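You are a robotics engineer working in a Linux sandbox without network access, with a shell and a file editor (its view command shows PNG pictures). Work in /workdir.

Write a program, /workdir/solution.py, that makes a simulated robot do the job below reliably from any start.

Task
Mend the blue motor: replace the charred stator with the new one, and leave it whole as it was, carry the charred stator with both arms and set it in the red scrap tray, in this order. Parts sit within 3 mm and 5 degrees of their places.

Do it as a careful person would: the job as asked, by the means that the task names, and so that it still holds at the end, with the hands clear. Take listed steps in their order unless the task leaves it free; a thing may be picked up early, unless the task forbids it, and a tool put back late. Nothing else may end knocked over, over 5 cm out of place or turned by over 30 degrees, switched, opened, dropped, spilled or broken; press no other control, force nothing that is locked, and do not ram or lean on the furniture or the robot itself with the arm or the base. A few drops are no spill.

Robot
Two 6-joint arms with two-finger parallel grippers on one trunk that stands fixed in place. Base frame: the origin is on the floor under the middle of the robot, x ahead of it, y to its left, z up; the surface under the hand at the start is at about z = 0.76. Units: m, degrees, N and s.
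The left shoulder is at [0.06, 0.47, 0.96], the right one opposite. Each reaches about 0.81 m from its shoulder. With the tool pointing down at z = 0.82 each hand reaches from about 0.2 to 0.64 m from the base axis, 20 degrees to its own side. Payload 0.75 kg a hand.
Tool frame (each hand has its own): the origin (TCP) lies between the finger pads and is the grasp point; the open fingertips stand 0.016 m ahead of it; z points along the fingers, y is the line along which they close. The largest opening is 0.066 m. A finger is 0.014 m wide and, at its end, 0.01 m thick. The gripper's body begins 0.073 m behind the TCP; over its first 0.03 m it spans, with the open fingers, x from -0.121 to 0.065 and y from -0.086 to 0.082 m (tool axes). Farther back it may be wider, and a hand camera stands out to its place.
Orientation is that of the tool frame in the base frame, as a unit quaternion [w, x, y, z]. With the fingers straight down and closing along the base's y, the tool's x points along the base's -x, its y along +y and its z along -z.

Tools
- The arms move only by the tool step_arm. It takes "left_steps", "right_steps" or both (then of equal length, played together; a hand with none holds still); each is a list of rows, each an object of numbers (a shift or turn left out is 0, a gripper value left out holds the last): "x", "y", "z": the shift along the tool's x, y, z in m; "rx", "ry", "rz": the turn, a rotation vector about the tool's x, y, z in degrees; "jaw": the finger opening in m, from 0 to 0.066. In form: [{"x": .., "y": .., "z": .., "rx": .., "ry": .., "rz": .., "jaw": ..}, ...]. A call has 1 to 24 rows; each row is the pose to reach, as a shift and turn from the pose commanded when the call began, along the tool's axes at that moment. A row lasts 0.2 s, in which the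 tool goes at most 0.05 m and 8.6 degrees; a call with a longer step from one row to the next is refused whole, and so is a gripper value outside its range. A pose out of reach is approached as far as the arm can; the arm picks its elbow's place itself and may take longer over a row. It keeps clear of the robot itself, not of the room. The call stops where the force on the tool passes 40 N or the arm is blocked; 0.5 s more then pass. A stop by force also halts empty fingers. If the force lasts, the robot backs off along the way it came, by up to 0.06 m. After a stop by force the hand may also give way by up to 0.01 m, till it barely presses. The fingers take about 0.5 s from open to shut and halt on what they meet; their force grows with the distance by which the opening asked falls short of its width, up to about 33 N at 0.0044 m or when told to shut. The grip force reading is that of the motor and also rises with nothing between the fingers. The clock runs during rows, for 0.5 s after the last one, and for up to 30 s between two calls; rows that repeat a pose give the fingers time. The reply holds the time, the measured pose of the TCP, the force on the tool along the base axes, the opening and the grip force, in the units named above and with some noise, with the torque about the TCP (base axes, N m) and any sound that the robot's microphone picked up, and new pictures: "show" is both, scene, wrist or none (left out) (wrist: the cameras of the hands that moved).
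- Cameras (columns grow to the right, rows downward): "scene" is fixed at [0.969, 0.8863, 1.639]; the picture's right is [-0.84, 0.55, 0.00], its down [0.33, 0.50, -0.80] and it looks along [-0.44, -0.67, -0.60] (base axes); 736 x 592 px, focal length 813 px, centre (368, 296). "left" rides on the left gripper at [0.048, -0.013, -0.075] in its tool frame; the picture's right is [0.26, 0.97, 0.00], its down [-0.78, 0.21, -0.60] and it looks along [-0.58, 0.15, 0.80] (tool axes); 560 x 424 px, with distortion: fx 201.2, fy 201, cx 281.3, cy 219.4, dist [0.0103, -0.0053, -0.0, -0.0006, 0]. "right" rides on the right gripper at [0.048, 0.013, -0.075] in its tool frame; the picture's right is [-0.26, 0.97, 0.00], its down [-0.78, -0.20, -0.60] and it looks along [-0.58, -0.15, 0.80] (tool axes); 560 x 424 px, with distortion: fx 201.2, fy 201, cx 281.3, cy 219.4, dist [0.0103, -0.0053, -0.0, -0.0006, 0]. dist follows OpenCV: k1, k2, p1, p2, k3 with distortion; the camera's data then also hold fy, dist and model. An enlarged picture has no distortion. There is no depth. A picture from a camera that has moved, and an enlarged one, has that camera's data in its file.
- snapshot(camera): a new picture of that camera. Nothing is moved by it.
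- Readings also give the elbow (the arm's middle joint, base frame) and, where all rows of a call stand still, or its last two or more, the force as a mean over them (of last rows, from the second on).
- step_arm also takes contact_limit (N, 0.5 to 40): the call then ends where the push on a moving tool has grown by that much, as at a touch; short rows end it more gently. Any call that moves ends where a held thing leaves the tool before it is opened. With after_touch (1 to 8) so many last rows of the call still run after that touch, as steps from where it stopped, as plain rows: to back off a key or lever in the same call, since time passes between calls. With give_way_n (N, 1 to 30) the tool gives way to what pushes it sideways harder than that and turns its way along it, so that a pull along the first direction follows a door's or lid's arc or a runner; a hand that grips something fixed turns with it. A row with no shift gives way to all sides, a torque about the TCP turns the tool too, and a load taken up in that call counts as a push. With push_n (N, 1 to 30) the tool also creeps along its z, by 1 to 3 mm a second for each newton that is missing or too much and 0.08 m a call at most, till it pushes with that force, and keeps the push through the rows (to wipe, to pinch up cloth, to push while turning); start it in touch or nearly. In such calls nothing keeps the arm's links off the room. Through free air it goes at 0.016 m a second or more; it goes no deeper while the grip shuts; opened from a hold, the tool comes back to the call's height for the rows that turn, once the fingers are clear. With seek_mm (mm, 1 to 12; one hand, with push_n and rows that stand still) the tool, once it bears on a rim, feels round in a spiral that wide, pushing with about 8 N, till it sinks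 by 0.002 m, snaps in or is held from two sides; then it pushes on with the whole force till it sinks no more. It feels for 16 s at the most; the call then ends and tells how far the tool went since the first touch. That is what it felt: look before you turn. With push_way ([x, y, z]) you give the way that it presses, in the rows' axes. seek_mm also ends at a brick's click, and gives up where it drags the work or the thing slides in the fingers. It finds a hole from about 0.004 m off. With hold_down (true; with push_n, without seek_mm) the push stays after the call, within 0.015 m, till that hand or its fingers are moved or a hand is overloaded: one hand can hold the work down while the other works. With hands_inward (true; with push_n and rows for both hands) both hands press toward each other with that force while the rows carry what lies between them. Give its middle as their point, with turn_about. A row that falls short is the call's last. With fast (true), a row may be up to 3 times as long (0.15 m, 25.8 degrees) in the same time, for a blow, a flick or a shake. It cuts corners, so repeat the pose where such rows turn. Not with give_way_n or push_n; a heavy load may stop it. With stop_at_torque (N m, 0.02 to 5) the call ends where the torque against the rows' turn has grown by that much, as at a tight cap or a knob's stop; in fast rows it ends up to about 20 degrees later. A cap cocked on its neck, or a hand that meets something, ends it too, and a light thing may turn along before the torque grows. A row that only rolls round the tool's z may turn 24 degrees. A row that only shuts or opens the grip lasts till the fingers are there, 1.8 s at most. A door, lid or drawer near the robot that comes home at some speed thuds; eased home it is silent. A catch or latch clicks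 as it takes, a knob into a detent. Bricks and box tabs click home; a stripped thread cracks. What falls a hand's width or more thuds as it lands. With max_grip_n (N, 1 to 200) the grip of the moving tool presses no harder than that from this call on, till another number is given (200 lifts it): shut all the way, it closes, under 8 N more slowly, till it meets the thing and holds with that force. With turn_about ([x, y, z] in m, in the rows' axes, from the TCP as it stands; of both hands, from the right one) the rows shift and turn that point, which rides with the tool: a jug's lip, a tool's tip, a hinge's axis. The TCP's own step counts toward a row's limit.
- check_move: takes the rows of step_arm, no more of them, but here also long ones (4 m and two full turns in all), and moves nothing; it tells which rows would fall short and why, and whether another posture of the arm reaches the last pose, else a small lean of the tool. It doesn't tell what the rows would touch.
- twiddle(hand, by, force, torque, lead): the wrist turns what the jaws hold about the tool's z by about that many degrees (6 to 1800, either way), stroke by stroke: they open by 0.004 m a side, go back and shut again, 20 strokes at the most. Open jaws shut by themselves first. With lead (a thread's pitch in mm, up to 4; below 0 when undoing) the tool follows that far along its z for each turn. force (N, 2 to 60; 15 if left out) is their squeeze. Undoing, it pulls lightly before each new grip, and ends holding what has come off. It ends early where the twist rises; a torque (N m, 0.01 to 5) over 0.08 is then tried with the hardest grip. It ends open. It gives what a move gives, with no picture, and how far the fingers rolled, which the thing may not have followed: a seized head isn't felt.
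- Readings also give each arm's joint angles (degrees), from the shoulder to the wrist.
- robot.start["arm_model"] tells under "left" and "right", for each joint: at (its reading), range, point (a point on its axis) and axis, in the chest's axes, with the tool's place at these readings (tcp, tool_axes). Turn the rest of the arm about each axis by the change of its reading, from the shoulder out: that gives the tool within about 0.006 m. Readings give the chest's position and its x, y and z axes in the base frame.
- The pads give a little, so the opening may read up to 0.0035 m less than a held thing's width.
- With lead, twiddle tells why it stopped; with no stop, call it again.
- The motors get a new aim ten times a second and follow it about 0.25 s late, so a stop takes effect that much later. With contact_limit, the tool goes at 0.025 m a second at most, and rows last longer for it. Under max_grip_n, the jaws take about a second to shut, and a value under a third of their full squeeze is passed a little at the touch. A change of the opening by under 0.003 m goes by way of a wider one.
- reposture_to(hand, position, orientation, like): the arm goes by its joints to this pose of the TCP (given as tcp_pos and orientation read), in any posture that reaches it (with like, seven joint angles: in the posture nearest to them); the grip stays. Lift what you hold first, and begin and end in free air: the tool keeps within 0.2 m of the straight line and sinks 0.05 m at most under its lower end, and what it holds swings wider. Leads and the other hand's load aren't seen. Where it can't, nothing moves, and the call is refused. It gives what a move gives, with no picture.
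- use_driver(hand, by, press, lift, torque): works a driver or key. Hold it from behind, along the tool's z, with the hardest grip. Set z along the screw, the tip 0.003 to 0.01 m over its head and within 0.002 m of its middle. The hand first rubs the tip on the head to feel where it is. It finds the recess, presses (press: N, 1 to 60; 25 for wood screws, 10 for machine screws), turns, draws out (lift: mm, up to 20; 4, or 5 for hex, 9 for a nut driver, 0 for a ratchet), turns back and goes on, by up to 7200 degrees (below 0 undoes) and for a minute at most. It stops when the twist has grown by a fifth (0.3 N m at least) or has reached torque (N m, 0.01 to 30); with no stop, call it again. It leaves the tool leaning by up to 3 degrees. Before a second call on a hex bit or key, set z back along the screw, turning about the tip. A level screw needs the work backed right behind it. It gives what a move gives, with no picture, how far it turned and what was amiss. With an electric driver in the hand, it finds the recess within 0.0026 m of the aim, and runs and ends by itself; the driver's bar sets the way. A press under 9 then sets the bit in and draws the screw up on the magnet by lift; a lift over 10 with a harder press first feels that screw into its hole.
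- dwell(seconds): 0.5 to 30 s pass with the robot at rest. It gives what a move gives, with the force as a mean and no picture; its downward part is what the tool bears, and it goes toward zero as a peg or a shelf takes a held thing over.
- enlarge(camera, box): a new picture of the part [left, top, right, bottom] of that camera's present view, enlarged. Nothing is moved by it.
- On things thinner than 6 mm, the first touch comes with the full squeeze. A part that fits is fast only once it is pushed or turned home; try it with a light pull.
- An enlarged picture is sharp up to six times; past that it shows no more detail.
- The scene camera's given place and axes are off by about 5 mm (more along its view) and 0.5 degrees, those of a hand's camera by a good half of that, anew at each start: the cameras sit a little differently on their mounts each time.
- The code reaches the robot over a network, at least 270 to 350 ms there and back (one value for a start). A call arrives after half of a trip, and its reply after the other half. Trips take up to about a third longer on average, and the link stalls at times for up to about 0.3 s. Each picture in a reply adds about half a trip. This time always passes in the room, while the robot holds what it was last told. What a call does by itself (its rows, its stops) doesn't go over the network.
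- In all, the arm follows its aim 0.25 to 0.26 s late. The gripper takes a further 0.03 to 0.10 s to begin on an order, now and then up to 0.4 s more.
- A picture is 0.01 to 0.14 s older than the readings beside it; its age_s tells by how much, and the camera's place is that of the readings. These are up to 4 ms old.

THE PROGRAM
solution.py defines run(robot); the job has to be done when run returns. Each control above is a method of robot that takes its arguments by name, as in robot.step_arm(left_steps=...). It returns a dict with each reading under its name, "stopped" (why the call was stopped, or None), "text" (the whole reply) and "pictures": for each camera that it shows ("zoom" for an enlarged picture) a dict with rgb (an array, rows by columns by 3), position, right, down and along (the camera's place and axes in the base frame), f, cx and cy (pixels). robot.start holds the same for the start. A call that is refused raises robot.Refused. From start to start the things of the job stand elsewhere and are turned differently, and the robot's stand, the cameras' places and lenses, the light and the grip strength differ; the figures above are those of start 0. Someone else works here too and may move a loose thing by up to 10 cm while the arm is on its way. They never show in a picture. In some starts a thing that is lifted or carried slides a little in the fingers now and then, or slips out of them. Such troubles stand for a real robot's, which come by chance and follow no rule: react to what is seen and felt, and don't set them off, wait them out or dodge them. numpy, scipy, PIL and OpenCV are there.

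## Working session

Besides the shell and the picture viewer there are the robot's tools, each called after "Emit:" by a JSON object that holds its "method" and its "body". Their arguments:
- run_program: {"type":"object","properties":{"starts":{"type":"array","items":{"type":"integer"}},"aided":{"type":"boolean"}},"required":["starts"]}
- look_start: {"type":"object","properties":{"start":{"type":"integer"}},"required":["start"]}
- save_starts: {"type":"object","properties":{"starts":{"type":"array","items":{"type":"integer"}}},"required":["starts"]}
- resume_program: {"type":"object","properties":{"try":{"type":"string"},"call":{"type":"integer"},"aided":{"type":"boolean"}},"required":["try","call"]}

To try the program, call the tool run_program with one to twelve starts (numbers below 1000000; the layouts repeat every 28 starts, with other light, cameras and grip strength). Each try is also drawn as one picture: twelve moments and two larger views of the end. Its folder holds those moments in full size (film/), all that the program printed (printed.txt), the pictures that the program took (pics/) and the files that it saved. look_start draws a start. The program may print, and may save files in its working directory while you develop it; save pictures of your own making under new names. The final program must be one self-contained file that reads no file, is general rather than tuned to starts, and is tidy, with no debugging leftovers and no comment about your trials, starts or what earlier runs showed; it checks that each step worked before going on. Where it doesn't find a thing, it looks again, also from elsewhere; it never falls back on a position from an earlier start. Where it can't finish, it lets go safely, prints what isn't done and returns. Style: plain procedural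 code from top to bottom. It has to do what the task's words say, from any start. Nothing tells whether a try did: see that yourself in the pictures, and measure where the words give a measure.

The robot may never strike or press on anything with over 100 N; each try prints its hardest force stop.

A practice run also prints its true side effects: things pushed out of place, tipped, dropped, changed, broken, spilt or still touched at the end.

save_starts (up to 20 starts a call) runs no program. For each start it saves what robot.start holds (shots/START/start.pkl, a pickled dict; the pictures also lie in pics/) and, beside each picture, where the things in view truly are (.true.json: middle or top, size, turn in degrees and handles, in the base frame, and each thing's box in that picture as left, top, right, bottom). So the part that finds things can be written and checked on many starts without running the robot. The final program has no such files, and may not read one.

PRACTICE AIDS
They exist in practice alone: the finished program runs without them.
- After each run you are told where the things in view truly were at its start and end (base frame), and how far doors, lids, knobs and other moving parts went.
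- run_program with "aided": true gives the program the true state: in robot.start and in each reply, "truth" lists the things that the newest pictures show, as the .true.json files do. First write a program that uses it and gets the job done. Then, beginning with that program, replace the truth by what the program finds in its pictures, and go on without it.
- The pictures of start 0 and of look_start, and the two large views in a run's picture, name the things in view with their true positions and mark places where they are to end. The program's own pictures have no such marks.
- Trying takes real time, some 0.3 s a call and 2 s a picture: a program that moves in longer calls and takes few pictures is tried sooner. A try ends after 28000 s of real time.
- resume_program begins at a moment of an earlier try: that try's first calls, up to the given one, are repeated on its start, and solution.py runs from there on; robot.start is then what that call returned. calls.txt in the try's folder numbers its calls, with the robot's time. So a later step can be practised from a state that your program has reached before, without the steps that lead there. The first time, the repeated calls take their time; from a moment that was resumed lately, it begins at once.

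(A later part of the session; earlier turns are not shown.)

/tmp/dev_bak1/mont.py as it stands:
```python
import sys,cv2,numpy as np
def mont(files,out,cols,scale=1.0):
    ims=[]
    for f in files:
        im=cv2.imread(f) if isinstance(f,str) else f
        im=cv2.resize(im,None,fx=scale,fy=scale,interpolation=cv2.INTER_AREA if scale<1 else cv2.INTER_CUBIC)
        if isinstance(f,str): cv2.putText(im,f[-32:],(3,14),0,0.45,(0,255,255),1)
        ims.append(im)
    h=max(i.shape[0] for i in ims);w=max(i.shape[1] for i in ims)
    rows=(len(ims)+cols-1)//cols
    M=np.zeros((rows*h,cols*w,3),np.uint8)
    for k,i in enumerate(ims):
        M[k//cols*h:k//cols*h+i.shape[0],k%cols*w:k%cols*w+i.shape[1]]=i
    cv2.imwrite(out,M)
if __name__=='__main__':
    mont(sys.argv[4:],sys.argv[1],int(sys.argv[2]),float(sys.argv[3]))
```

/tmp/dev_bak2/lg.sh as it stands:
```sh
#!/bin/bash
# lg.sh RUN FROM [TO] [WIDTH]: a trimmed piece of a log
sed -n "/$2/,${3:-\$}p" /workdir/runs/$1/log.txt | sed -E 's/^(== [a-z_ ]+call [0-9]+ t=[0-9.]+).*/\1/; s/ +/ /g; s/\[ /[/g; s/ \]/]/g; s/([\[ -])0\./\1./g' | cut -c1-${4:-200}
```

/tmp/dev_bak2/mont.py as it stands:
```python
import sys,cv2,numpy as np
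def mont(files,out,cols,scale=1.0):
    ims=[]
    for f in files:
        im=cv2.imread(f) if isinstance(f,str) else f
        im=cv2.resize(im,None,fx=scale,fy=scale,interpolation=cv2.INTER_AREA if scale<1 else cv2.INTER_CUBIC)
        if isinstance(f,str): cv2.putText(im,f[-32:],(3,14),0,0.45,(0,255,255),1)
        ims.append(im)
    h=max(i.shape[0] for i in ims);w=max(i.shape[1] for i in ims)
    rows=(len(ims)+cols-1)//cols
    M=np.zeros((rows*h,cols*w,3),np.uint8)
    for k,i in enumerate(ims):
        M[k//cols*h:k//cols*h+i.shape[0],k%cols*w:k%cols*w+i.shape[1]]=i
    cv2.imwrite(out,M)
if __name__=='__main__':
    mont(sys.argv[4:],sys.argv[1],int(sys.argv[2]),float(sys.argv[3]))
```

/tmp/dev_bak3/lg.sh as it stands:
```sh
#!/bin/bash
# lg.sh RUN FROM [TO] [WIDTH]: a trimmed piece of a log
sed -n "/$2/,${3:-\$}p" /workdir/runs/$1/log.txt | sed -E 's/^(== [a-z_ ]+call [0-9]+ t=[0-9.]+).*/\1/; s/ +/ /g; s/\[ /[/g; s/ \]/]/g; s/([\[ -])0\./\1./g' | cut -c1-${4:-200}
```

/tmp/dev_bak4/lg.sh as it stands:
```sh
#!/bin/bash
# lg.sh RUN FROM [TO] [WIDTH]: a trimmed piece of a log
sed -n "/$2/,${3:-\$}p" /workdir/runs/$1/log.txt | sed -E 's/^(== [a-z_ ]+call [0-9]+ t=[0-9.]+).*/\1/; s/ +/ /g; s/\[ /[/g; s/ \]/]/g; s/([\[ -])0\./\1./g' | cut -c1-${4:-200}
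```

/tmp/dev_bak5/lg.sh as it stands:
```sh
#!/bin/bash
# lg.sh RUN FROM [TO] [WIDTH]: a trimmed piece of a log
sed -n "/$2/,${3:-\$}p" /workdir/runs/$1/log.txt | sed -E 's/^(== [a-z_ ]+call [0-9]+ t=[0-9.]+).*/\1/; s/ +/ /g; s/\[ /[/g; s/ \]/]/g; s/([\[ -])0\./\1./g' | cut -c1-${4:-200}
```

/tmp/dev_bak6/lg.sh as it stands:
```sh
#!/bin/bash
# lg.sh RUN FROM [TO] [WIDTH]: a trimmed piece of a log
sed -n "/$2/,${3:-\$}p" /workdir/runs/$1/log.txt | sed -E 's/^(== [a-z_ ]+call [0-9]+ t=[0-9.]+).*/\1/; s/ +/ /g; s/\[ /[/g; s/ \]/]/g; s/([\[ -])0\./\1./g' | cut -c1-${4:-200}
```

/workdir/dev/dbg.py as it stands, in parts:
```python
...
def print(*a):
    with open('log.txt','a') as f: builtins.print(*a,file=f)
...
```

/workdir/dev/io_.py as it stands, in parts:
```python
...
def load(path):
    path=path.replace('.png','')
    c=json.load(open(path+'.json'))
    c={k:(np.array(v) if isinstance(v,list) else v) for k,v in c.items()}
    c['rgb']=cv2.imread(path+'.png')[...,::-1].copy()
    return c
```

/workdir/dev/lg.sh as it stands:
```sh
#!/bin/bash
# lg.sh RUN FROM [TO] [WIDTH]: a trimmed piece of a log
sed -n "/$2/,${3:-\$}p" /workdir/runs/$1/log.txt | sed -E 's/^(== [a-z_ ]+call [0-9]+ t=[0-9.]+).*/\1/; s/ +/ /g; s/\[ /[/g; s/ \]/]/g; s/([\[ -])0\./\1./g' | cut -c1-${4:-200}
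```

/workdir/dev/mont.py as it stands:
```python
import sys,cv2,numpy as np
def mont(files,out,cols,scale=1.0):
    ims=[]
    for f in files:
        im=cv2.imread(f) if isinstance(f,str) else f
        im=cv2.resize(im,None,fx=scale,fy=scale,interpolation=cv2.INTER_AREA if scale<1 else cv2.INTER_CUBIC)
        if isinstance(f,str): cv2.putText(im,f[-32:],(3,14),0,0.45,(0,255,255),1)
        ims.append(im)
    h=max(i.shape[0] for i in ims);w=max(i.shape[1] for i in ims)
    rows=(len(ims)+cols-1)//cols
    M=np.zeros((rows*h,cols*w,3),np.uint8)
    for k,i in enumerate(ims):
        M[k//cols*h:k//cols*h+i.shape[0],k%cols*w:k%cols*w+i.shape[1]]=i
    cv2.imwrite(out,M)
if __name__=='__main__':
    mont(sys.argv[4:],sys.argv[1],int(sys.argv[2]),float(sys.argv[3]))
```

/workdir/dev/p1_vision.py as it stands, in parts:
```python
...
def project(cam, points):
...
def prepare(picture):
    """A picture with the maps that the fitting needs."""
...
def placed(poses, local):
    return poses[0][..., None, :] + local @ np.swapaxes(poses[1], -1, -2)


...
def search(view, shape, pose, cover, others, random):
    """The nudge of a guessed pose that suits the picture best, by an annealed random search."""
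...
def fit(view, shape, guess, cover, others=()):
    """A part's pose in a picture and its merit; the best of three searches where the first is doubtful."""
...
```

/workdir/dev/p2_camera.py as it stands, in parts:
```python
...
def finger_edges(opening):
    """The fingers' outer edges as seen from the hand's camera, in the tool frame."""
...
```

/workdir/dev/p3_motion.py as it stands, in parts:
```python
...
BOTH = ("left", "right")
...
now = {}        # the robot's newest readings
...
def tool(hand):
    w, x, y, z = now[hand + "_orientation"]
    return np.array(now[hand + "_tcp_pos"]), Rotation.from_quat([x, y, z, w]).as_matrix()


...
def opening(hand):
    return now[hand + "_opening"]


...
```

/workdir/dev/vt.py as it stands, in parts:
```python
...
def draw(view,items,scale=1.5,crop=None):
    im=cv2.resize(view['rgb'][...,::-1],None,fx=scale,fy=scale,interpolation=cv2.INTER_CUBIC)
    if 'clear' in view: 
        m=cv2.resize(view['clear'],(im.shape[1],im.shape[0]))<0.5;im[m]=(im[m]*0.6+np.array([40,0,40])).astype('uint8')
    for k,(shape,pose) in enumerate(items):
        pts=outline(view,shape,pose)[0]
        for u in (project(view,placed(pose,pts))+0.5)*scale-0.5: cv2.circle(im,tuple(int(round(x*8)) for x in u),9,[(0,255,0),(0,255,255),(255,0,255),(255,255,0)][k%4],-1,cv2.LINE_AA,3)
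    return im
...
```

View /workdir/dev/m1.png

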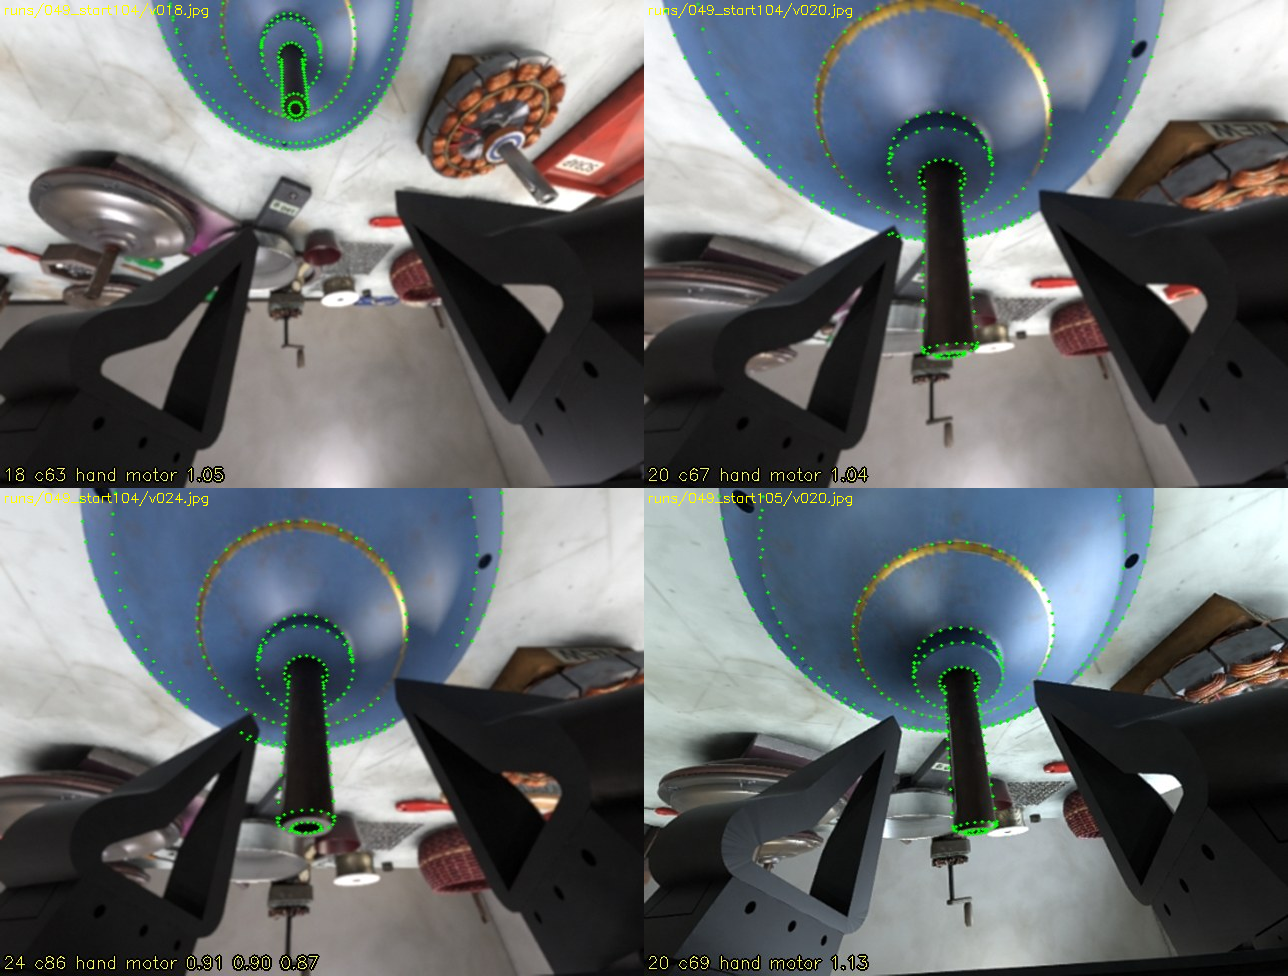

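Emit:
{"method": "save_starts", "body": {"starts": [100,101,102,103,104,105,106,107,108,109,110]}}

```text
shots/100: start.pkl, pics/000_scene.true.json, pics/000_right.true.json, pics/000_left.true.json
shots/101: start.pkl, pics/000_scene.true.json, pics/000_right.true.json, pics/000_left.true.json
shots/102: start.pkl, pics/000_scene.true.json, pics/000_right.true.json, pics/000_left.true.json
shots/103: start.pkl, pics/000_scene.true.json, pics/000_right.true.json, pics/000_left.true.json
shots/104: start.pkl, pics/000_scene.true.json, pics/000_right.true.json, pics/000_left.true.json
shots/105: start.pkl, pics/000_scene.true.json, pics/000_right.true.json, pics/000_left.true.json
shots/106: start.pkl, pics/000_scene.true.json, pics/000_right.true.json, pics/000_left.true.json
shots/107: start.pkl, pics/000_scene.true.json, pics/000_right.true.json, pics/000_left.true.json
shots/108: start.pkl, pics/000_scene.true.json, pics/000_right.true.json, pics/000_left.true.json
shots/109: start.pkl, pics/000_scene.true.json, pics/000_right.true.json, pics/000_left.true.json
shots/110: start.pkl, pics/000_scene.true.json, pics/000_right.true.json, pics/000_left.true.json
```

```bash
cd /workdir; ls shots | tr '\n' ' '; cat dev/vt.py
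```

```text
0 1 10 100 101 102 103 104 105 106 107 108 109 11 110 12 13 14 15 16 17 18 19 2 20 21 22 23 24 25 26 27 28 29 3 30 31 32 33 34 35 36 37 38 39 4 5 6 7 8 9 import sys,time;sys.path.insert(0,'/workdir/dev')
from io_ import *
from mont import mont
import glob
for f in sorted(glob.glob('/workdir/dev/p[0-9]_*.py')): exec(compile(open(f).read(),f,'exec'))
np.set_printoptions(precision=4,suppress=True,linewidth=200)
def show(*a): pass
def shape_name(s): pass
def draw(view,items,scale=1.5,crop=None):
    im=cv2.resize(view['rgb'][...,::-1],None,fx=scale,fy=scale,interpolation=cv2.INTER_CUBIC)
    if 'clear' in view: 
        m=cv2.resize(view['clear'],(im.shape[1],im.shape[0]))<0.5;im[m]=(im[m]*0.6+np.array([40,0,40])).astype('uint8')
    for k,(shape,pose) in enumerate(items):
        pts=outline(view,shape,pose)[0]
        for u in (project(view,placed(pose,pts))+0.5)*scale-0.5: cv2.circle(im,tuple(int(round(x*8)) for x in u),9,[(0,255,0),(0,255,255),(255,0,255),(255,255,0)][k%4],-1,cv2.LINE_AA,3)
    return im
MA={'right':(np.array([0.0481,0.0128,-0.0747]),np.array([[-0.2563,0.9666,0],[-0.7758,-0.2054,-0.5965],[-0.5766,-0.1532,0.8026]])),
'left':(np.array([0.0484,-0.0128,-0.0746]),np.array([[0.2564,0.9666,0],[-0.7759,0.2057,-0.5963],[-0.5764,0.1529,0.8028]]))}
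def tool_of(c,h):
    P,A=MA[h];R=np.array([c['right'],c['down'],c['along']]).T@A
    u,_,v=np.linalg.svd(R);R=u@v
    return c['position']-R@P,R
```

```bash
cd /workdir/dev; cat > t20.py <<'P'
exec(open('/workdir/dev/vt.py').read())
import pickle
ims=[]
for s in sorted(int(x) for x in __import__('os').listdir('/workdir/shots')):
    st=pickle.load(open(f'/workdir/shots/{s}/start.pkl','rb'));now.update(st)
    out=[]
    for h in BOTH:
        v=prepare(st['pictures'][h]);p,R=tool(h);sh=finger_edges(opening(h))
        pose,m=fit(v,sh,(p,R),np.diag([0.003]*3+[1e-4]*3)**2)
        tips=project(v,placed(pose,np.array([[0.0034,-0.033,0.0154],[0.0034,0.033,0.0154]])))
        out.append(f"{h[0]} {((pose[0]-p)@R*1000).round(1)} m{m:.2f} given {((v['position']-p)@R*1000).round(1)} f{v['f']:.0f} c{v['cx']:.0f},{v['cy']:.0f}")
        if s in(104,105,107) and h=='right':
            im=draw(v,[(sh,pose),(sh,(p,R))],4)[500:1200,600:1800];cv2.imwrite(f'/tmp/f{s}.png',im)
    print(s,*out)
P
python3 t20.py; python3 mont.py m1.png 1 0.7 /tmp/f104.png /tmp/f105.png /tmp/f107.png
```

```text
0 l [ 1.9  1.9 -0.7] m0.97 given [ 48.6 -12.1 -74.8] f201 c281,219 r [ 1.2 -0.6 -0.8] m1.00 given [ 47.7  12.5 -74.7] f201 c281,219
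1 l [-2.1  2.7  5.6] m1.00 given [ 49.4 -13.4 -74.4] f201 c281,219 r [-2.   2.6  6.3] m0.99 given [ 47.9  13.4 -74.6] f201 c281,219
2 l [ 0.7 -3.4 -5.4] m1.00 given [ 47.  -11.6 -74.6] f201 c281,219 r [-0.9 -1.9 -0. ] m1.00 given [ 48.3  11.9 -74.9] f201 c281,219
3 l [-0.2  3.1 -2.8] m0.97 given [ 48.9 -12.3 -74.3] f201 c281,219 r [ 2.3 -2.8  1. ] m1.00 given [ 47.9  12.6 -74.8] f201 c281,219
4 l [-0.8 -1.2 -1.2] m0.99 given [ 46.9 -12.3 -74.5] f201 c281,219 r [-0.6 -2.1 -1.7] m1.00 given [ 48.3  12.2 -74.7] f201 c281,219
5 l [ 1.7  3.9 -5. ] m0.95 given [ 48.8 -11.3 -74.7] f201 c281,219 r [ 3.1  1.3 -1.9] m0.91 given [ 47.7  12.3 -74.4] f201 c281,219
6 l [-2.1 -2.1  0.8] m1.00 given [ 49.9 -13.  -74.7] f201 c281,219 r [ 0.3  1.5 -0.7] m1.00 given [ 47.8  13.2 -74.4] f201 c281,219
7 l [ 0.4 -0.   0.4] m0.99 given [ 49.  -13.7 -74.3] f201 c281,219 r [-0.7  1.4 -0.1] m1.00 given [ 48.1  13.2 -74.7] f201 c281,219
8 l [ 0.9  0.2 -0.4] m0.94 given [ 47.3 -12.1 -74.7] f201 c281,219 r [ 2.5 -3.  -1.4] m1.00 given [ 48.2  12.2 -74.6] f201 c281,219
9 l [ 5.2  0.1 -2.1] m0.90 given [ 49.4 -12.4 -74.9] f201 c281,219 r [-3.4 -2.   2.4] m0.99 given [ 47.8  12.8 -74.7] f201 c281,219
10 l [ 1.  -1.  -1.7] m0.99 given [ 48.1 -11.6 -74.7] f201 c281,219 r [ 1.7  1.9 -3.4] m0.99 given [ 47.8  12.1 -74.8] f201 c281,219
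11 l [-3.5 -1.3  1.6] m0.99 given [ 49.2 -12.2 -74.6] f201 c281,219 r [-1.2  0.3  4.2] m1.00 given [ 47.6  12.6 -74.7] f201 c281,219
12 l [-0.3 -0.2 -3.8] m0.99 given [ 47.5 -11.5 -74.5] f201 c281,219 r [-2.9  0.1  2.6] m1.00 given [ 48.   12.3 -74.6] f201 c281,219
13 l [-3.8  0.7  2.4] m0.97 given [ 46.8 -12.6 -74.6] f201 c281,219 r [ 1.1  0.9 -0.3] m0.99 given [ 48.4  12.3 -74.3] f201 c281,219
14 l [ 6.7  2.7 -0.8] m0.92 given [ 49.6 -12.9 -74.6] f201 c281,219 r [1.7 2.6 2. ] m1.00 given [ 47.8  13.4 -74.6] f201 c281,219
15 l [-0.7 -0.3  2.2] m0.95 given [ 49.7 -12.9 -74.6] f201 c281,219 r [ 5.4  2.5 -6.7] m1.00 given [ 47.8  13.5 -74.7] f201 c281,219
16 l [-3.1 -1.   0.7] m0.98 given [ 46.9 -11.8 -74.6] f201 c281,219 r [ 2.  -0.5 -1.7] m1.00 given [ 48.6  11.9 -74.9] f201 c281,219
17 l [ 0.4 -0.3  1.3] m0.91 given [ 49.1 -13.3 -74.5] f201 c281,219 r [-0.1 -0.2  2.4] m0.96 given [ 47.8  13.  -74.4] f201 c281,219
18 l [-2.1  0.2  2.5] m1.00 given [ 49.8 -13.1 -74.5] f201 c281,219 r [-0.1 -1.3 -1.4] m1.00 given [ 47.7  13.  -74.9] f201 c281,219
19 l [-0.3 -1.6  0.9] m0.99 given [ 49.2 -13.8 -74.5] f201 c281,219 r [ 2.2  1.8 -2.4] m1.00 given [ 48.2  13.4 -74.6] f201 c281,219
20 l [ 0.2 -0.7 -1.2] m0.93 given [ 47.1 -13.5 -74.5] f201 c281,219 r [-0.8 -1.9  0. ] m0.99 given [ 48.5  12.8 -74.5] f201 c281,219
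21 l [-1.8  2.7  0.2] m0.92 given [ 48.3 -11.3 -74.6] f201 c281,219 r [-1.3  1.   1.2] m1.00 given [ 48.   12.4 -74.8] f201 c281,219
22 l [1.1 0.9 3.5] m0.97 given [ 48.9 -11.7 -74.8] f201 c281,219 r [-0.4 -0.5  2.2] m0.99 given [ 47.7  12.5 -74.6] f201 c281,219
23 l [ 0.8 -5.2 -2.3] m0.89 given [ 47.8 -13.9 -74.5] f201 c281,219 r [-0.1  2.8  2.2] m1.00 given [ 48.6  13.4 -74.5] f201 c281,219
24 l [-0.7 -0.3 -3.3] m1.00 given [ 49.3 -13.8 -74.6] f201 c281,219 r [-4.6 -1.9  3.6] m1.00 given [ 48.1  13.5 -74.6] f201 c281,219
25 l [-4.1  0.2  0.3] m1.00 given [ 46.7 -13.  -74.6] f201 c281,219 r [-1.   1.1  1.5] m1.00 given [ 49.   12.5 -74.7] f201 c281,219
26 l [-1.3 -0.6  0.1] m1.00 given [ 48.6 -14.1 -74.6] f201 c281,219 r [ 2.6  2.8 -2.9] m1.00 given [ 48.4  13.6 -75. ] f201 c281,219
27 l [-2.9 -4.7 -1.2] m0.98 given [ 47.6 -14.  -74.8] f201 c281,219 r [-0.2 -1.4  0.8] m1.00 given [ 48.5  13.  -74.5] f201 c281,219
28 l [ 2.9 -2.2 -5.3] m0.96 given [ 49.1 -14.1 -74.7] f201 c281,219 r [ 1.2 -2.1 -2.2] m0.96 given [ 48.1  13.6 -74.4] f201 c281,219
29 l [-1.2 -3.4  1. ] m1.00 given [ 47.5 -13.8 -74.3] f201 c281,219 r [ 0.9  1.7 -3.6] m1.00 given [ 48.7  13.1 -74.9] f201 c281,219
30 l [-0.7 -1.3  1.4] m1.00 given [ 47.2 -13.4 -74.5] f201 c281,219 r [ 2.   1.7 -1.9] m0.99 given [ 48.7  12.8 -74.5] f201 c281,219
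31 l [-1.8 -0.2  3.9] m0.95 given [ 47.8 -14.1 -74.4] f201 c281,219 r [ 3.5 -0.9  1.7] m0.99 given [ 48.6  13.3 -74.5] f201 c281,219
32 l [ 1.9  0.8 -1.7] m0.97 given [ 48.4 -11.2 -74.4] f201 c281,219 r [-2.5 -2.7  1.2] m1.00 given [ 48.   12.3 -75. ] f201 c281,219
33 l [-0.5 -2.2 -1.1] m0.95 given [ 48.8 -13.7 -74.7] f201 c281,219 r [ 0.9 -2.7  2.1] m1.00 given [ 47.9  13.4 -74.8] f201 c281,219
34 l [ 6.2  0.2 -5.6] m0.95 given [ 49.3 -13.3 -74.7] f201 c281,219 r [ 3.7  2.9 -4. ] m0.99 given [ 47.8  13.3 -74.8] f201 c281,219
35 l [-6.6  1.7  2.9] m0.99 given [ 46.6 -13.  -74.5] f201 c281,219 r [ 0.6 -3.8  3.2] m1.00 given [ 48.9  12.5 -74.8] f201 c281,219
36 l [-1.  -0.9 -2.1] m0.93 given [ 49.  -11.4 -74.7] f201 c281,219 r [ 1.4  2.  -1.5] m0.99 given [ 47.5  12.6 -74.8] f201 c281,219
37 l [-2.5 -2.8  2.2] m0.98 given [ 48.4 -13.8 -74.3] f201 c281,219 r [-2.2 -1.9  5.7] m1.00 given [ 48.7  13.4 -74.8] f201 c281,219
38 l [ 3.2 -6.5 -4. ] m0.94 given [ 48.  -14.1 -74.6] f201 c281,219 r [ 1.3  3.4 -1.8] m0.99 given [ 48.5  13.2 -74.6] f201 c281,219
39 l [-1.2 -2.1  2.6] m0.93 given [ 49.2 -11.8 -74.4] f201 c281,219 r [ 2.6 -3.2 -2.5] m1.00 given [ 47.5  12.3 -74.6] f201 c281,219
100 l [-1.3 -3.4  1.9] m0.95 given [ 47.4 -12.  -74.7] f201 c281,219 r [3.  1.2 0.3] m0.88 given [ 48.3  12.4 -74.8] f201 c281,219
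101 l [-1.5 -1.3  1.9] m0.95 given [ 49.2 -13.4 -74.7] f201 c281,219 r [-2.  -0.4  2.6] m1.00 given [ 47.8  13.5 -74.6] f201 c281,219
102 l [ 0.3  3.7 -3.6] m1.00 given [ 48.6 -11.3 -74.6] f201 c281,219 r [ 2.3  1.2 -1.1] m1.00 given [ 47.7  12.3 -74.6] f201 c281,219
103 l [ 0.3 -0.5  0.6] m0.93 given [ 49.5 -12.8 -74.6] f201 c281,219 r [ 1.2  0.3 -4.4] m0.98 given [ 47.8  13.1 -74.7] f201 c281,219
104 l [-0.2 -1.8  0.1] m0.99 given [ 49.6 -12.4 -74.6] f201 c281,219 r [ 7.2 -4.9 -3.1] m0.64 given [ 47.4  12.8 -74.9] f201 c281,219
105 l [-1.3  0.3  2.1] m0.92 given [ 46.8 -12.5 -74.6] f201 c281,219 r [-4.  -2.9  4.5] m1.00 given [ 49.   12.4 -74.5] f201 c281,219
106 l [ 4.6 -0.6 -2.5] m0.99 given [ 48.  -11.4 -74.6] f201 c281,219 r [-0.1  1.3  2.2] m1.00 given [ 48.1  12.2 -74.6] f201 c281,219
107 l [ 3.1 -2.2 -2.8] m0.94 given [ 48.8 -12.6 -74.5] f201 c281,219 r [-1.4 -2.9  5.4] m1.00 given [ 47.6  12.8 -74.8] f201 c281,219
108 l [-3.3 -1.9  1.3] m1.00 given [ 46.7 -13.3 -74.5] f201 c281,219 r [1.5 1.2 2.4] m1.00 given [ 48.7  12.6 -74.9] f201 c281,219
109 l [ 1.7 -0.5  2.7] m1.00 given [ 48.1 -11.2 -74.6] f201 c281,219 r [-0.1  0.1  5.2] m0.98 given [ 48.3  12.2 -74.1] f201 c281,219
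110 l [-4.2 -0.5  2. ] m1.00 given [ 48.1 -14.2 -74.7] f201 c281,219 r [ 2.3  3.  -1.5] m0.99 given [ 48.7  13.3 -74.6] f201 c281,219
```

View /workdir/dev/m1.png

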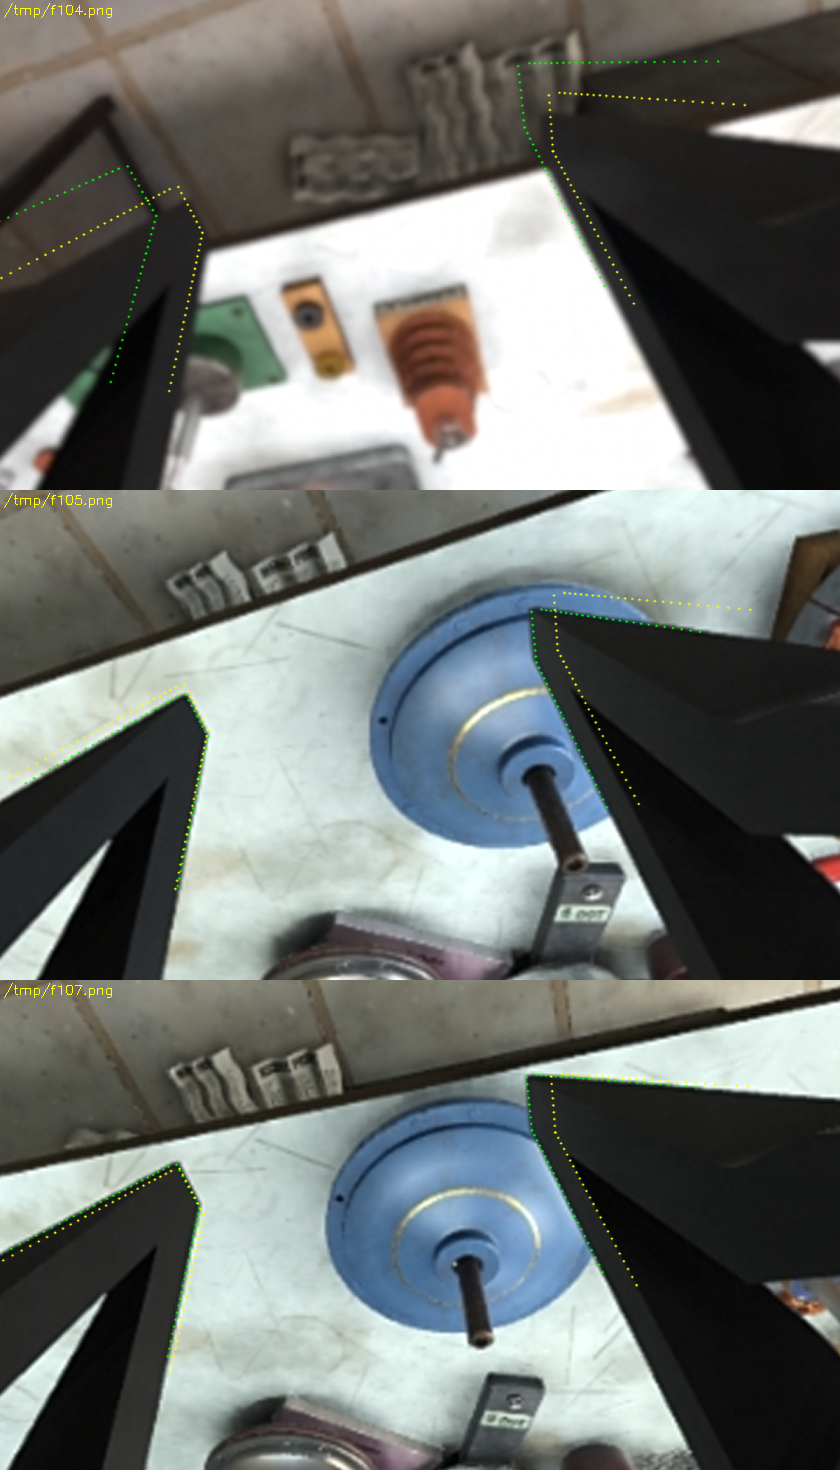

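```bash
cd /workdir; dev/lg.sh 049_start103 "== open_motor call 63" "/== take_out/" 150 | grep -vE "^ V |FOUND" | cut -c1-140
```

```text
== open_motor call 63 t=95.5
down r t=115.6 p=[.5588 -.2456 .8457] a=[-22 0 0] F=[-2 -2 0] o=0.0559 lag=[6 4 16] w=39
down r t=116.9 p=[.5614 -.2441 .8469] a=[-23 0 0] F=[0 0 2] o=0.0559 lag=[3 2 8] w=38
down r t=118.2 p=[.5602 -.2445 .8433] a=[-24 0 0] F=[3 2 2] o=0.0559 lag=[2 1 6] w=37
down r t=119.5 p=[.5603 -.2445 .8425] a=[-24 0 0] F=[1 1 11] o=0.0559 lag=[1 0 1] w=36
down r t=120.9 p=[.5603 -.2444 .8424] a=[-25 0 0] F=[-1 0 15] o=0.0559 lag=[-1 -2 -5] w=34
hub r t=122.8 p=[.5609 -.2444 .8432] a=[-25 0 0] F=[-5 -2 11] o=0.0441 lag=[-2 -2 -6] w=34 20.8
slide r t=134.0 p=[.5021 -.1517 .8435] a=[-24 6 12] F=[-3 -11 5] o=0.0441 lag=[-12 23 5] w=38 [.4897 -.1283 .8433]
slide r t=135.9 p=[.4945 -.1351 .8435] a=[-24 6 12] F=[-4 -11 5] o=0.0441 lag=[-13 23 5] w=38 [.4897 -.1283 .8433]
slide r t=137.3 p=[.4905 -.1272 .8434] a=[-25 6 12] F=[1 -6 5] o=0.0441 lag=[-13 20 5] w=37 [.4897 -.1283 .8433]
== pop call 90 t=138.8
 g 91 [.4822 -.1311 .7961] r F[3 3 1] lag[1 0 10] o44.1 T top [.489 -.128 .796] y-90 t0 | bott [.489 -.128 .76] y-90 t0
 g 92 [.4809 -.1318 .7962] r F[6 5 -4] lag[2 1 15] o44.1 T top [.488 -.129 .796] y-90 t0 | bott [.488 -.129 .76] y-89 t0
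 g 93 [.4795 -.1329 .7961] r F[5 4 -6] lag[3 2 20] o44.1 T top [.486 -.13 .796] y-90 t0 | bott [.486 -.13 .76] y-90 t0
 g 94 [.4777 -.1346 .7962] r F[6 5 -9] lag[5 4 25] o44.1 T top [.484 -.132 .796] y-90 t0 | bott [.484 -.132 .76] y-90 t0
 g 95 [.4763 -.1357 .7964] r F[6 5 -11] lag[6 5 30] o44.1 T top [.483 -.133 .796] y-90 t0 | bott [.483 -.133 .76] y-90 t0
 g 96 [.4744 -.1374 .7962] r F[5 6 -14] lag[8 7 35] o44.1 T top [.481 -.135 .796] y-90 t0 | bott [.481 -.135 .76] y-90 t0
 g 97 [.473 -.1388 .7963] r F[4 4 -16] lag[10 8 40] o44.1 T top [.479 -.136 .796] y-89 t0 | bott [.479 -.136 .76] y-89 t0
 g 98 [.4716 -.1399 .7963] r F[5 4 -18] lag[11 9 45] o43.5 T top [.478 -.137 .796] y-89 t0 | bott [.478 -.137 .76] y-89 t0
 g 99 [.4706 -.1404 .7975] r F[4 4 -20] lag[12 9 48] o43.4 T top [.477 -.138 .796] y-88 t0 | bott [.477 -.138 .76] y-88 t0
 g 100 [.47 -.141 .7989] r F[5 5 -20] lag[13 10 52] o43.4 T top [.476 -.138 .796] y-87 t0 | bott [.476 -.138 .76] y-87 t0
 g 101 [.4696 -.1412 .8001] r F[8 7 -23] lag[13 10 56] o43.0 T top [.475 -.139 .796] y-87 t0 | bott [.475 -.139 .76] y-87 t0
Trouble: the fingers slide up the cover's hub
 g 102 [.473 -.1388 .8014] r F[11 9 -15] lag[10 8 43] o42.7 T top [.479 -.137 .796] y-85 t0 | bott [.479 -.137 .76] y-85 t0
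 g 103 [.4729 -.1388 .8016] r F[8 8 -8] lag[7 6 30] o42.8 T top [.479 -.137 .796] y-85 t0 | bott [.479 -.137 .76] y-85 t0
 g 104 [.4725 -.1391 .8017] r F[0 1 -7] lag[6 5 18] o42.8 T top [.479 -.137 .796] y-84 t0 | bott [.479 -.137 .76] y-84 t0
 g 105 [.4724 -.1393 .8016] r F[-2 -2 2] lag[4 4 6] o42.8 T top [.478 -.137 .796] y-84 t0 | bott [.478 -.137 .76] y-84 t0
 g 106 [.4742 -.1389 .7985] r F[-7 -7 11] lag[0 2 -2] o42.5 T top [.478 -.137 .796] y-84 t0 | bott [.478 -.137 .76] y-84 t0
 g 107 [.4752 -.1385 .796] r F[-7 -5 20] lag[-4 0 -12] o42.5 T top [.479 -.137 .796] y-84 t0 | bott [.479 -.137 .76] y-84 t0
 g 108 [.4755 -.1384 .7959] r F[-6 -6 27] lag[-9 -2 -24] o42.5 T top [.479 -.137 .796] y-84 t0 | bott [.479 -.137 .76] y-84 t0
== open_motor call 111 t=172.3
down r t=189.1 p=[.4796 -.1361 .8432] a=[-10 0 0] F=[1 1 3] o=0.0558 lag=[1 1 4] w=57
down r t=190.3 p=[.4806 -.1353 .8424] a=[-10 0 0] F=[-2 -1 9] o=0.0558 lag=[1 0 -1] w=56
down r t=191.7 p=[.4812 -.1346 .842] a=[-11 0 0] F=[-2 -2 18] o=0.0559 lag=[0 -2 -7] w=56
hub r t=193.5 p=[.4826 -.135 .8427] a=[-11 0 0] F=[-1 -2 16] o=0.0441 lag=[-1 -1 -8] w=55 20.5
slide r t=197.3 p=[.4855 -.1326 .8428] a=[-10 0 0] F=[-12 -10 7] o=0.0441 lag=[5 4 5] w=58 [.4905 -.1289 .8428]
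slide r t=198.6 p=[.4887 -.1298 .8429] a=[-11 0 0] F=[-9 -8 9] o=0.0441 lag=[6 4 5] w=57 [.4905 -.1289 .8428]
== pop call 131 t=199.8
 g 132 [.4802 -.1327 .7963] r F[6 4 0] lag[0 0 10] o44.1 T top [.486 -.131 .796] y-84 t0 | bott [.486 -.131 .76] y-84 t0
 g 133 [.4794 -.1335 .7962] r F[6 4 -3] lag[1 1 15] o44.1 T top [.485 -.132 .796] y-84 t0 | bott [.485 -.132 .76] y-84 t0
 g 134 [.4773 -.1349 .7962] r F[7 6 -6] lag[3 2 20] o44.1 T top [.483 -.133 .796] y-84 t0 | bott [.483 -.133 .76] y-84 t0
 g 135 [.4752 -.1368 .7962] r F[2 1 -8] lag[5 4 25] o44.1 T top [.481 -.135 .796] y-84 t0 | bott [.481 -.135 .76] y-84 t0
 g 136 [.4732 -.1385 .7964] r F[0 0 -13] lag[7 6 30] o44.1 T top [.479 -.137 .796] y-84 t0 | bott [.479 -.137 .76] y-84 t0
 g 137 [.4716 -.1398 .7964] r F[4 4 -16] lag[9 7 35] o44.1 T top [.477 -.138 .796] y-84 t0 | bott [.477 -.138 .76] y-84 t0
 g 138 [.4694 -.1416 .7965] r F[0 0 -18] lag[11 9 40] o44.1 T top [.475 -.14 .796] y-84 t0 | bott [.475 -.14 .76] y-84 t0
 g 139 [.4694 -.1417 .7989] r F[0 1 -20] lag[11 9 42] o44.1 T top [.475 -.14 .796] y-84 t0 | bott [.475 -.14 .76] y-84 t0
 g 140 [.4695 -.1416 .8018] r F[1 0 -18] lag[11 9 44] o44.0 T top [.475 -.14 .796] y-84 t0 | bott [.475 -.14 .76] y-84 t0
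Trouble: the fingers slide up the cover's hub
 g 141 [.4722 -.139 .8027] r F[8 6 -7] lag[8 6 31] o43.7 T top [.478 -.137 .796] y-84 t0 | bott [.478 -.137 .76] y-84 t0
 g 142 [.4723 -.139 .8027] r F[4 4 0] lag[6 4 19] o43.7 T top [.478 -.137 .796] y-84 t0 | bott [.478 -.137 .76] y-84 t0
 g 143 [.4723 -.139 .8028] r F[-7 -5 -1] lag[4 2 7] o43.7 T top [.478 -.137 .796] y-84 t0 | bott [.478 -.137 .76] y-84 t0
 g 144 [.4729 -.1388 .8016] r F[-8 -6 13] lag[1 0 -4] o43.8 T top [.479 -.137 .796] y-84 t0 | bott [.479 -.137 .76] y-84 t0
 g 145 [.4732 -.1385 .7962] r F[-3 -2 16] lag[-1 -2 -10] o43.8 T top [.479 -.137 .796] y-84 t0 | bott [.479 -.137 .76] y-84 t0
 g 146 [.4736 -.1384 .796] r F[-6 -5 28] lag[-4 -4 -22] o43.8 T top [.479 -.137 .796] y-84 t0 | bott [.479 -.137 .76] y-84 t0
== open_motor call 149 t=228.8
down r t=246.0 p=[.4773 -.1373 .8426] a=[-22 0 0] F=[0 0 4] o=0.0559 lag=[1 1 3] w=37
down r t=247.3 p=[.4784 -.1356 .8427] a=[-23 0 0] F=[-2 -1 11] o=0.0558 lag=[0 -1 -3] w=36
down r t=248.7 p=[.4794 -.1338 .8421] a=[-24 0 0] F=[-3 -1 18] o=0.0559 lag=[-1 -4 -8] w=35
hub r t=250.5 p=[.4809 -.1345 .8427] a=[-24 0 0] F=[-2 -2 17] o=0.0438 lag=[-3 -3 -9] w=34 21.2
slide r t=254.5 p=[.4839 -.1321 .8429] a=[-23 0 0] F=[-12 -10 7] o=0.0438 lag=[6 4 5] w=37 [.4893 -.1281 .8429]
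slide r t=255.8 p=[.4873 -.1292 .8428] a=[-23 0 0] F=[-12 -10 8] o=0.0436 lag=[6 4 5] w=36 [.4893 -.1281 .8429]
== pop call 169 t=256.9
 g 170 [.4797 -.133 .7962] r F[7 5 -2] lag[0 0 10] o43.9 T top [.485 -.131 .796] y-84 t0 | bott [.485 -.131 .76] y-84 t0
 g 171 [.4781 -.1343 .7964] r F[6 4 -4] lag[2 1 15] o43.9 T top [.484 -.133 .796] y-84 t0 | bott [.484 -.133 .76] y-84 t0
 g 172 [.4768 -.1358 .7961] r F[6 4 -7] lag[3 3 20] o43.9 T top [.482 -.134 .796] y-84 t0 | bott [.482 -.134 .76] y-84 t0
 g 173 [.4749 -.1372 .7964] r F[5 5 -8] lag[5 4 25] o43.9 T top [.48 -.136 .796] y-84 t0 | bott [.48 -.136 .76] y-84 t0
 g 174 [.4733 -.1386 .7961] r F[6 5 -12] lag[7 6 30] o43.9 T top [.479 -.137 .796] y-84 t0 | bott [.479 -.137 .76] y-84 t0
 g 175 [.4714 -.1399 .7966] r F[4 6 -14] lag[9 7 34] o44.1 T top [.477 -.138 .796] y-84 t0 | bott [.477 -.138 .76] y-84 t0
 g 176 [.47 -.1414 .7964] r F[3 3 -18] lag[10 8 40] o44.1 T top [.475 -.14 .796] y-84 t0 | bott [.475 -.14 .76] y-84 t0
 g 177 [.4686 -.1426 .7963] r F[4 3 -20] lag[11 10 45] o44.1 T top [.473 -.141 .796] y-83 t0 | bott [.474 -.141 .76] y-83 t0
 g 178 [.4678 -.1432 .7969] r F[6 5 -21] lag[12 10 49] o44.1 T top [.473 -.142 .796] y-83 t0 | bott [.473 -.142 .76] y-83 t0
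 g 179 [.4675 -.1435 .7992] r F[5 4 -21] lag[12 10 52] o44.1 T top [.472 -.142 .796] y-83 t0 | bott [.472 -.142 .76] y-83 t0
 g 180 [.4674 -.1434 .8012] r F[6 6 -23] lag[13 10 55] o43.7 T top [.472 -.142 .796] y-83 t0 | bott [.472 -.142 .76] y-83 t0
Trouble: the fingers slide up the cover's hub
 STOP 273.6 stopped in row 5 (right hand): the held thing left the tool; the commanded pose is now the measured one
 g 181 [.4768 -.1346 .8273] r F[1 0 0] lag[0 0 0] o14.5 T top [.475 -.14 .796] y-79 t0 | bott [.475 -.14 .76] y-79 t0
== open_motor call 184 t=278.5
down r t=298.4 p=[.478 -.1403 .8458] a=[-10 0 0] F=[-3 -2 2] o=0.0556 lag=[3 3 6] w=56
down r t=299.7 p=[.4792 -.139 .8427] a=[-11 0 0] F=[-2 -2 4] o=0.0556 lag=[1 2 3] w=56
down r t=301.0 p=[.4797 -.1385 .8423] a=[-11 0 0] F=[0 0 14] o=0.0554 lag=[-1 0 -3] w=54
down r t=302.3 p=[.4795 -.1385 .8423] a=[-12 0 0] F=[2 1 17] o=0.0554 lag=[-4 -1 -9] w=53
hub r t=304.1 p=[.4793 -.1378 .8428] a=[-12 0 0] F=[0 -1 16] o=0.0436 lag=[-4 -2 -9] w=53 20.5
slide r t=308.2 p=[.487 -.1316 .8426] a=[-11 0 0] F=[-12 -9 6] o=0.0436 lag=[5 4 5] w=56 [.4915 -.128 .8429]
slide r t=309.6 p=[.4899 -.1291 .8427] a=[-12 0 0] F=[-7 -5 7] o=0.0437 lag=[5 4 5] w=55 [.4915 -.128 .8429]
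== pop call 208 t=310.7
 g 209 [.4802 -.1333 .796] r F[3 4 1] lag[0 0 10] o43.7 T top [.485 -.132 .796] y-79 t0 | bott [.486 -.132 .76] y-79 t0
 g 210 [.479 -.134 .796] r F[4 4 -2] lag[1 1 15] o43.7 T top [.484 -.132 .796] y-79 t0 | bott [.485 -.132 .76] y-79 t0
 g 211 [.4773 -.1356 .796] r F[7 6 -6] lag[3 3 20] o43.7 T top [.483 -.134 .796] y-79 t0 | bott [.483 -.134 .76] y-79 t0
 g 212 [.4757 -.1369 .7959] r F[4 3 -9] lag[5 4 25] o43.7 T top [.481 -.135 .796] y-79 t0 | bott [.481 -.135 .76] y-79 t0
 g 213 [.4737 -.1385 .7962] r F[4 4 -11] lag[7 5 30] o43.7 T top [.479 -.137 .796] y-79 t0 | bott [.479 -.137 .76] y-79 t0
 g 214 [.4714 -.1404 .7965] r F[-2 -1 -14] lag[9 7 35] o43.7 T top [.476 -.139 .796] y-78 t0 | bott [.476 -.139 .76] y-78 t0
 g 215 [.4702 -.1413 .7975] r F[1 0 -17] lag[10 8 39] o43.3 T top [.475 -.14 .796] y-77 t0 | bott [.475 -.14 .76] y-77 t0
 g 216 [.4699 -.1417 .7989] r F[3 2 -18] lag[11 9 42] o43.2 T top [.474 -.14 .796] y-77 t0 | bott [.474 -.14 .76] y-77 t0
 g 217 [.47 -.1418 .8018] r F[2 2 -18] lag[10 9 44] o42.9 T top [.474 -.14 .796] y-76 t0 | bott [.474 -.14 .76] y-76 t0
Trouble: the fingers slide up the cover's hub
 g 218 [.4726 -.1393 .8024] r F[7 6 -6] lag[8 6 32] o42.8 T top [.477 -.138 .796] y-75 t0 | bott [.477 -.138 .76] y-75 t0
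 g 219 [.4729 -.1392 .8024] r F[6 4 1] lag[6 4 20] o42.7 T top [.478 -.138 .796] y-75 t0 | bott [.478 -.138 .76] y-75 t0
 g 220 [.4731 -.1391 .8023] r F[2 2 8] lag[3 2 8] o42.7 T top [.478 -.138 .796] y-75 t0 | bott [.478 -.138 .76] y-75 t0
 g 221 [.4734 -.1391 .8016] r F[-7 -5 12] lag[1 1 -4] o42.8 T top [.478 -.138 .796] y-75 t0 | bott [.478 -.138 .76] y-75 t0
 g 222 [.4742 -.1387 .7959] r F[-5 -5 14] lag[-2 -2 -10] o42.7 T top [.478 -.138 .796] y-75 t0 | bott [.478 -.138 .76] y-75 t0
 g 223 [.4744 -.1386 .7958] r F[-10 -8 25] lag[-5 -4 -22] o42.7 T top [.478 -.138 .796] y-75 t0 | bott [.478 -.138 .76] y-75 t0
== open_motor call 226 t=339.3
down r t=357.0 p=[.4761 -.1385 .8425] a=[-22 0 0] F=[-2 -1 3] o=0.0557 lag=[2 0 4] w=37
down r t=358.3 p=[.4774 -.1373 .8423] a=[-23 0 0] F=[-4 -3 10] o=0.0557 lag=[1 -1 -2] w=36
down r t=359.7 p=[.4786 -.1363 .8422] a=[-23 0 0] F=[-3 -2 16] o=0.0561 lag=[0 -3 -8] w=35
hub r t=361.5 p=[.4796 -.1358 .8428] a=[-24 0 0] F=[-3 -1 17] o=0.0431 lag=[-1 -3 -8] w=35 21.0
slide r t=365.4 p=[.4843 -.1321 .8428] a=[-23 0 1] F=[-12 -9 6] o=0.0432 lag=[5 4 5] w=37 [.4888 -.1285 .8429]
slide r t=366.6 p=[.487 -.13 .8427] a=[-23 0 1] F=[-10 -8 7] o=0.0432 lag=[5 4 5] w=37 [.4888 -.1285 .8429]
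== pop call 246 t=367.7
 g 247 [.4802 -.1333 .796] r F[9 8 -1] lag[0 0 10] o43.0 T top [.486 -.131 .796] y-74 t0 | bott [.486 -.131 .76] y-74 t0
 g 248 [.4786 -.1347 .7961] r F[5 5 -5] lag[2 1 15] o43.0 T top [.484 -.133 .796] y-74 t0 | bott [.484 -.133 .76] y-74 t0
 g 249 [.4769 -.1358 .7961] r F[6 4 -7] lag[3 2 20] o43.0 T top [.483 -.134 .796] y-74 t0 | bott [.483 -.134 .76] y-74 t0
 g 250 [.4752 -.1373 .7962] r F[6 6 -8] lag[5 4 25] o43.0 T top [.481 -.135 .796] y-73 t0 | bott [.481 -.135 .76] y-73 t0
 g 251 [.4736 -.1386 .7962] r F[5 4 -12] lag[7 5 30] o43.0 T top [.479 -.137 .796] y-73 t0 | bott [.479 -.137 .76] y-73 t0
 g 252 [.4715 -.1404 .7963] r F[6 5 -15] lag[9 7 35] o42.9 T top [.477 -.139 .796] y-73 t0 | bott [.477 -.139 .76] y-73 t0
 g 253 [.47 -.1417 .7966] r F[6 5 -17] lag[10 8 39] o42.8 T top [.475 -.14 .796] y-72 t0 | bott [.475 -.14 .76] y-72 t0
 g 254 [.4685 -.1427 .797] r F[6 5 -18] lag[12 9 44] o42.8 T top [.474 -.141 .796] y-72 t0 | bott [.474 -.141 .76] y-72 t0
 g 255 [.4675 -.1432 .7977] r F[4 4 -20] lag[13 10 48] o42.6 T top [.473 -.141 .796] y-71 t0 | bott [.473 -.141 .76] y-71 t0
 g 256 [.4668 -.1437 .7996] r F[5 4 -22] lag[13 10 51] o42.5 T top [.472 -.142 .796] y-70 t0 | bott [.472 -.142 .76] y-70 t0
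 TEXT 382.2 heard: pop
 g 257 [.4719 -.1401 .8238] r F[1 0 -9] lag[8 7 32] o42.4 T top [.477 -.138 .82] y-69 t1 | bott [.472 -.142 .76] y-70 t0
 g 258 [.4715 -.1403 .8322] r F[9 6 -5] lag[6 5 26] o42.4 T top [.479 -.137 .828] y-69 t5 | bott [.472 -.142 .76] y-70 t0
 g 259 [.4677 -.143 .8522] r F[1 0 -9] lag[7 5 30] o42.4 T top [.475 -.14 .848] y-69 t4 | bott [.472 -.142 .76] y-70 t0
 g 260 [.4687 -.1418 .8953] r F[2 1 -8] lag[5 4 31] o42.4 T top [.476 -.139 .891] y-69 t4 | bott [.472 -.142 .76] y-70 t0
 g 261 [.4694 -.1418 .9307] r F[1 1 -9] lag[3 3 31] o42.4 T top [.476 -.138 .927] y-69 t4 | bott [.472 -.142 .76] y-70 t0
 g 263 [.5446 -.3682 .9479] r F[-9 -1 -5] lag[5 0 14] o42.4 T top [.553 -.365 .942] y-69 t6 | bott [.472 -.142 .76] y-70 t0
 g 264 [.5461 -.3722 .8064] r F[-3 -1 -1] lag[5 2 8] o42.4 T top [.555 -.371 .8] y-70 t6 | bott [.472 -.142 .76] y-70 t0
 g 265 [.5464 -.3701 .7819] r F[1 1 0] lag[4 1 7] o42.4 T top [.555 -.37 .775] y-69 t5 | bott [.472 -.142 .76] y-70 t0
 g 266 [.547 -.3699 .7663] r F[-4 -2 5] lag[3 1 4] o42.4 T top [.554 -.37 .76] y-70 t0 | bott [.472 -.142 .76] y-70 t0
 g 267 [.5488 -.3694 .7659] r F[-6 0 9] lag[1 0 -2] o42.4 T top [.556 -.37 .76] y-70 t0 | bott [.472 -.142 .76] y-70 t0
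 g 268 [.549 -.3695 .764] r F[-8 -2 16] lag[-1 0 -6] o42.6 T top [.556 -.37 .76] y-70 t0 | bott [.472 -.142 .76] y-70 t0
 g 269 [.5497 -.3693 .7609] r F[-1 -1 17] lag[-4 -1 -9] o42.6 T top [.556 -.37 .76] y-70 t0 | bott [.472 -.142 .76] y-70 t0
 g 270 [.5497 -.3695 .7603] r F[0 -1 20] lag[-7 -2 -14] o42.4 T top [.556 -.37 .76] y-70 t0 | bott [.472 -.142 .76] y-70 t0
== open_motor call 272 t=415.3
== take_out_charred call 276 t=420.1
```

```bash
cd /workdir; cat > dev/pops.py <<'P'
import re,glob,sys
rows=[]
for pre in sys.argv[1:]:
  for r in sorted(glob.glob(f'/workdir/runs/{pre}*')):
    L=open(r+'/log.txt').read().split('\n');out=[];grip=None
    i=0
    while i<len(L):
        l=L[i]
        if l.startswith('hub r'): hub=l
        if l.startswith('== pop'):
            g=float(hub.split()[-1]);grip=grip or g;pitch=re.search(r'a=\[\s*(-?\d+)',hub)[1];z=re.search(r'p=\[\s*\S+\s+\S+\s+([\d.]+)',hub)[1];o=re.search(r'o=([\d.]+)',hub)[1]
            F=[];j=i+1;res='?'
            while j<len(L):
                if 'heard: pop' in L[j]: res='POP';break
                if 'Trouble' in L[j] or 'STOP' in L[j]: res='slip';break
                m=re.search(r'\[\s*\S+\s+\S+\s+([\d.]+)\s*\] r F\[\s*(-?\d+)\s+(-?\d+)\s+(-?\d+)\] lag\[\s*(-?\d+)\s+(-?\d+)\s+(-?\d+)',L[j])
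                if m: F.append((int(m[4]),int(m[7]),round(float(m[1])*1000-796)))
                j+=1
            out.append(f"{res}(p{pitch} o{float(o)*1000:.1f} F,lag,dz={F[-1] if F else ''})")
        i+=1
    if grip: rows.append((grip,r[14:],out))
for g,r,o in sorted(rows): print(g,r,*o)
P
python3 dev/pops.py 034 039 042 043 049
```

```text
Traceback (most recent call last):
  File "/workdir/dev/pops.py", line 11, in <module>
    g=float(hub.split()[-1]);grip=grip or g;pitch=re.search(r'a=\[\s*(-?\d+)',hub)[1];z=re.search(r'p=\[\s*\S+\s+\S+\s+([\d.]+)',hub)[1];o=re.search(r'o=([\d.]+)',hub)[1]
ValueError: could not convert string to float: 'w=63'
```

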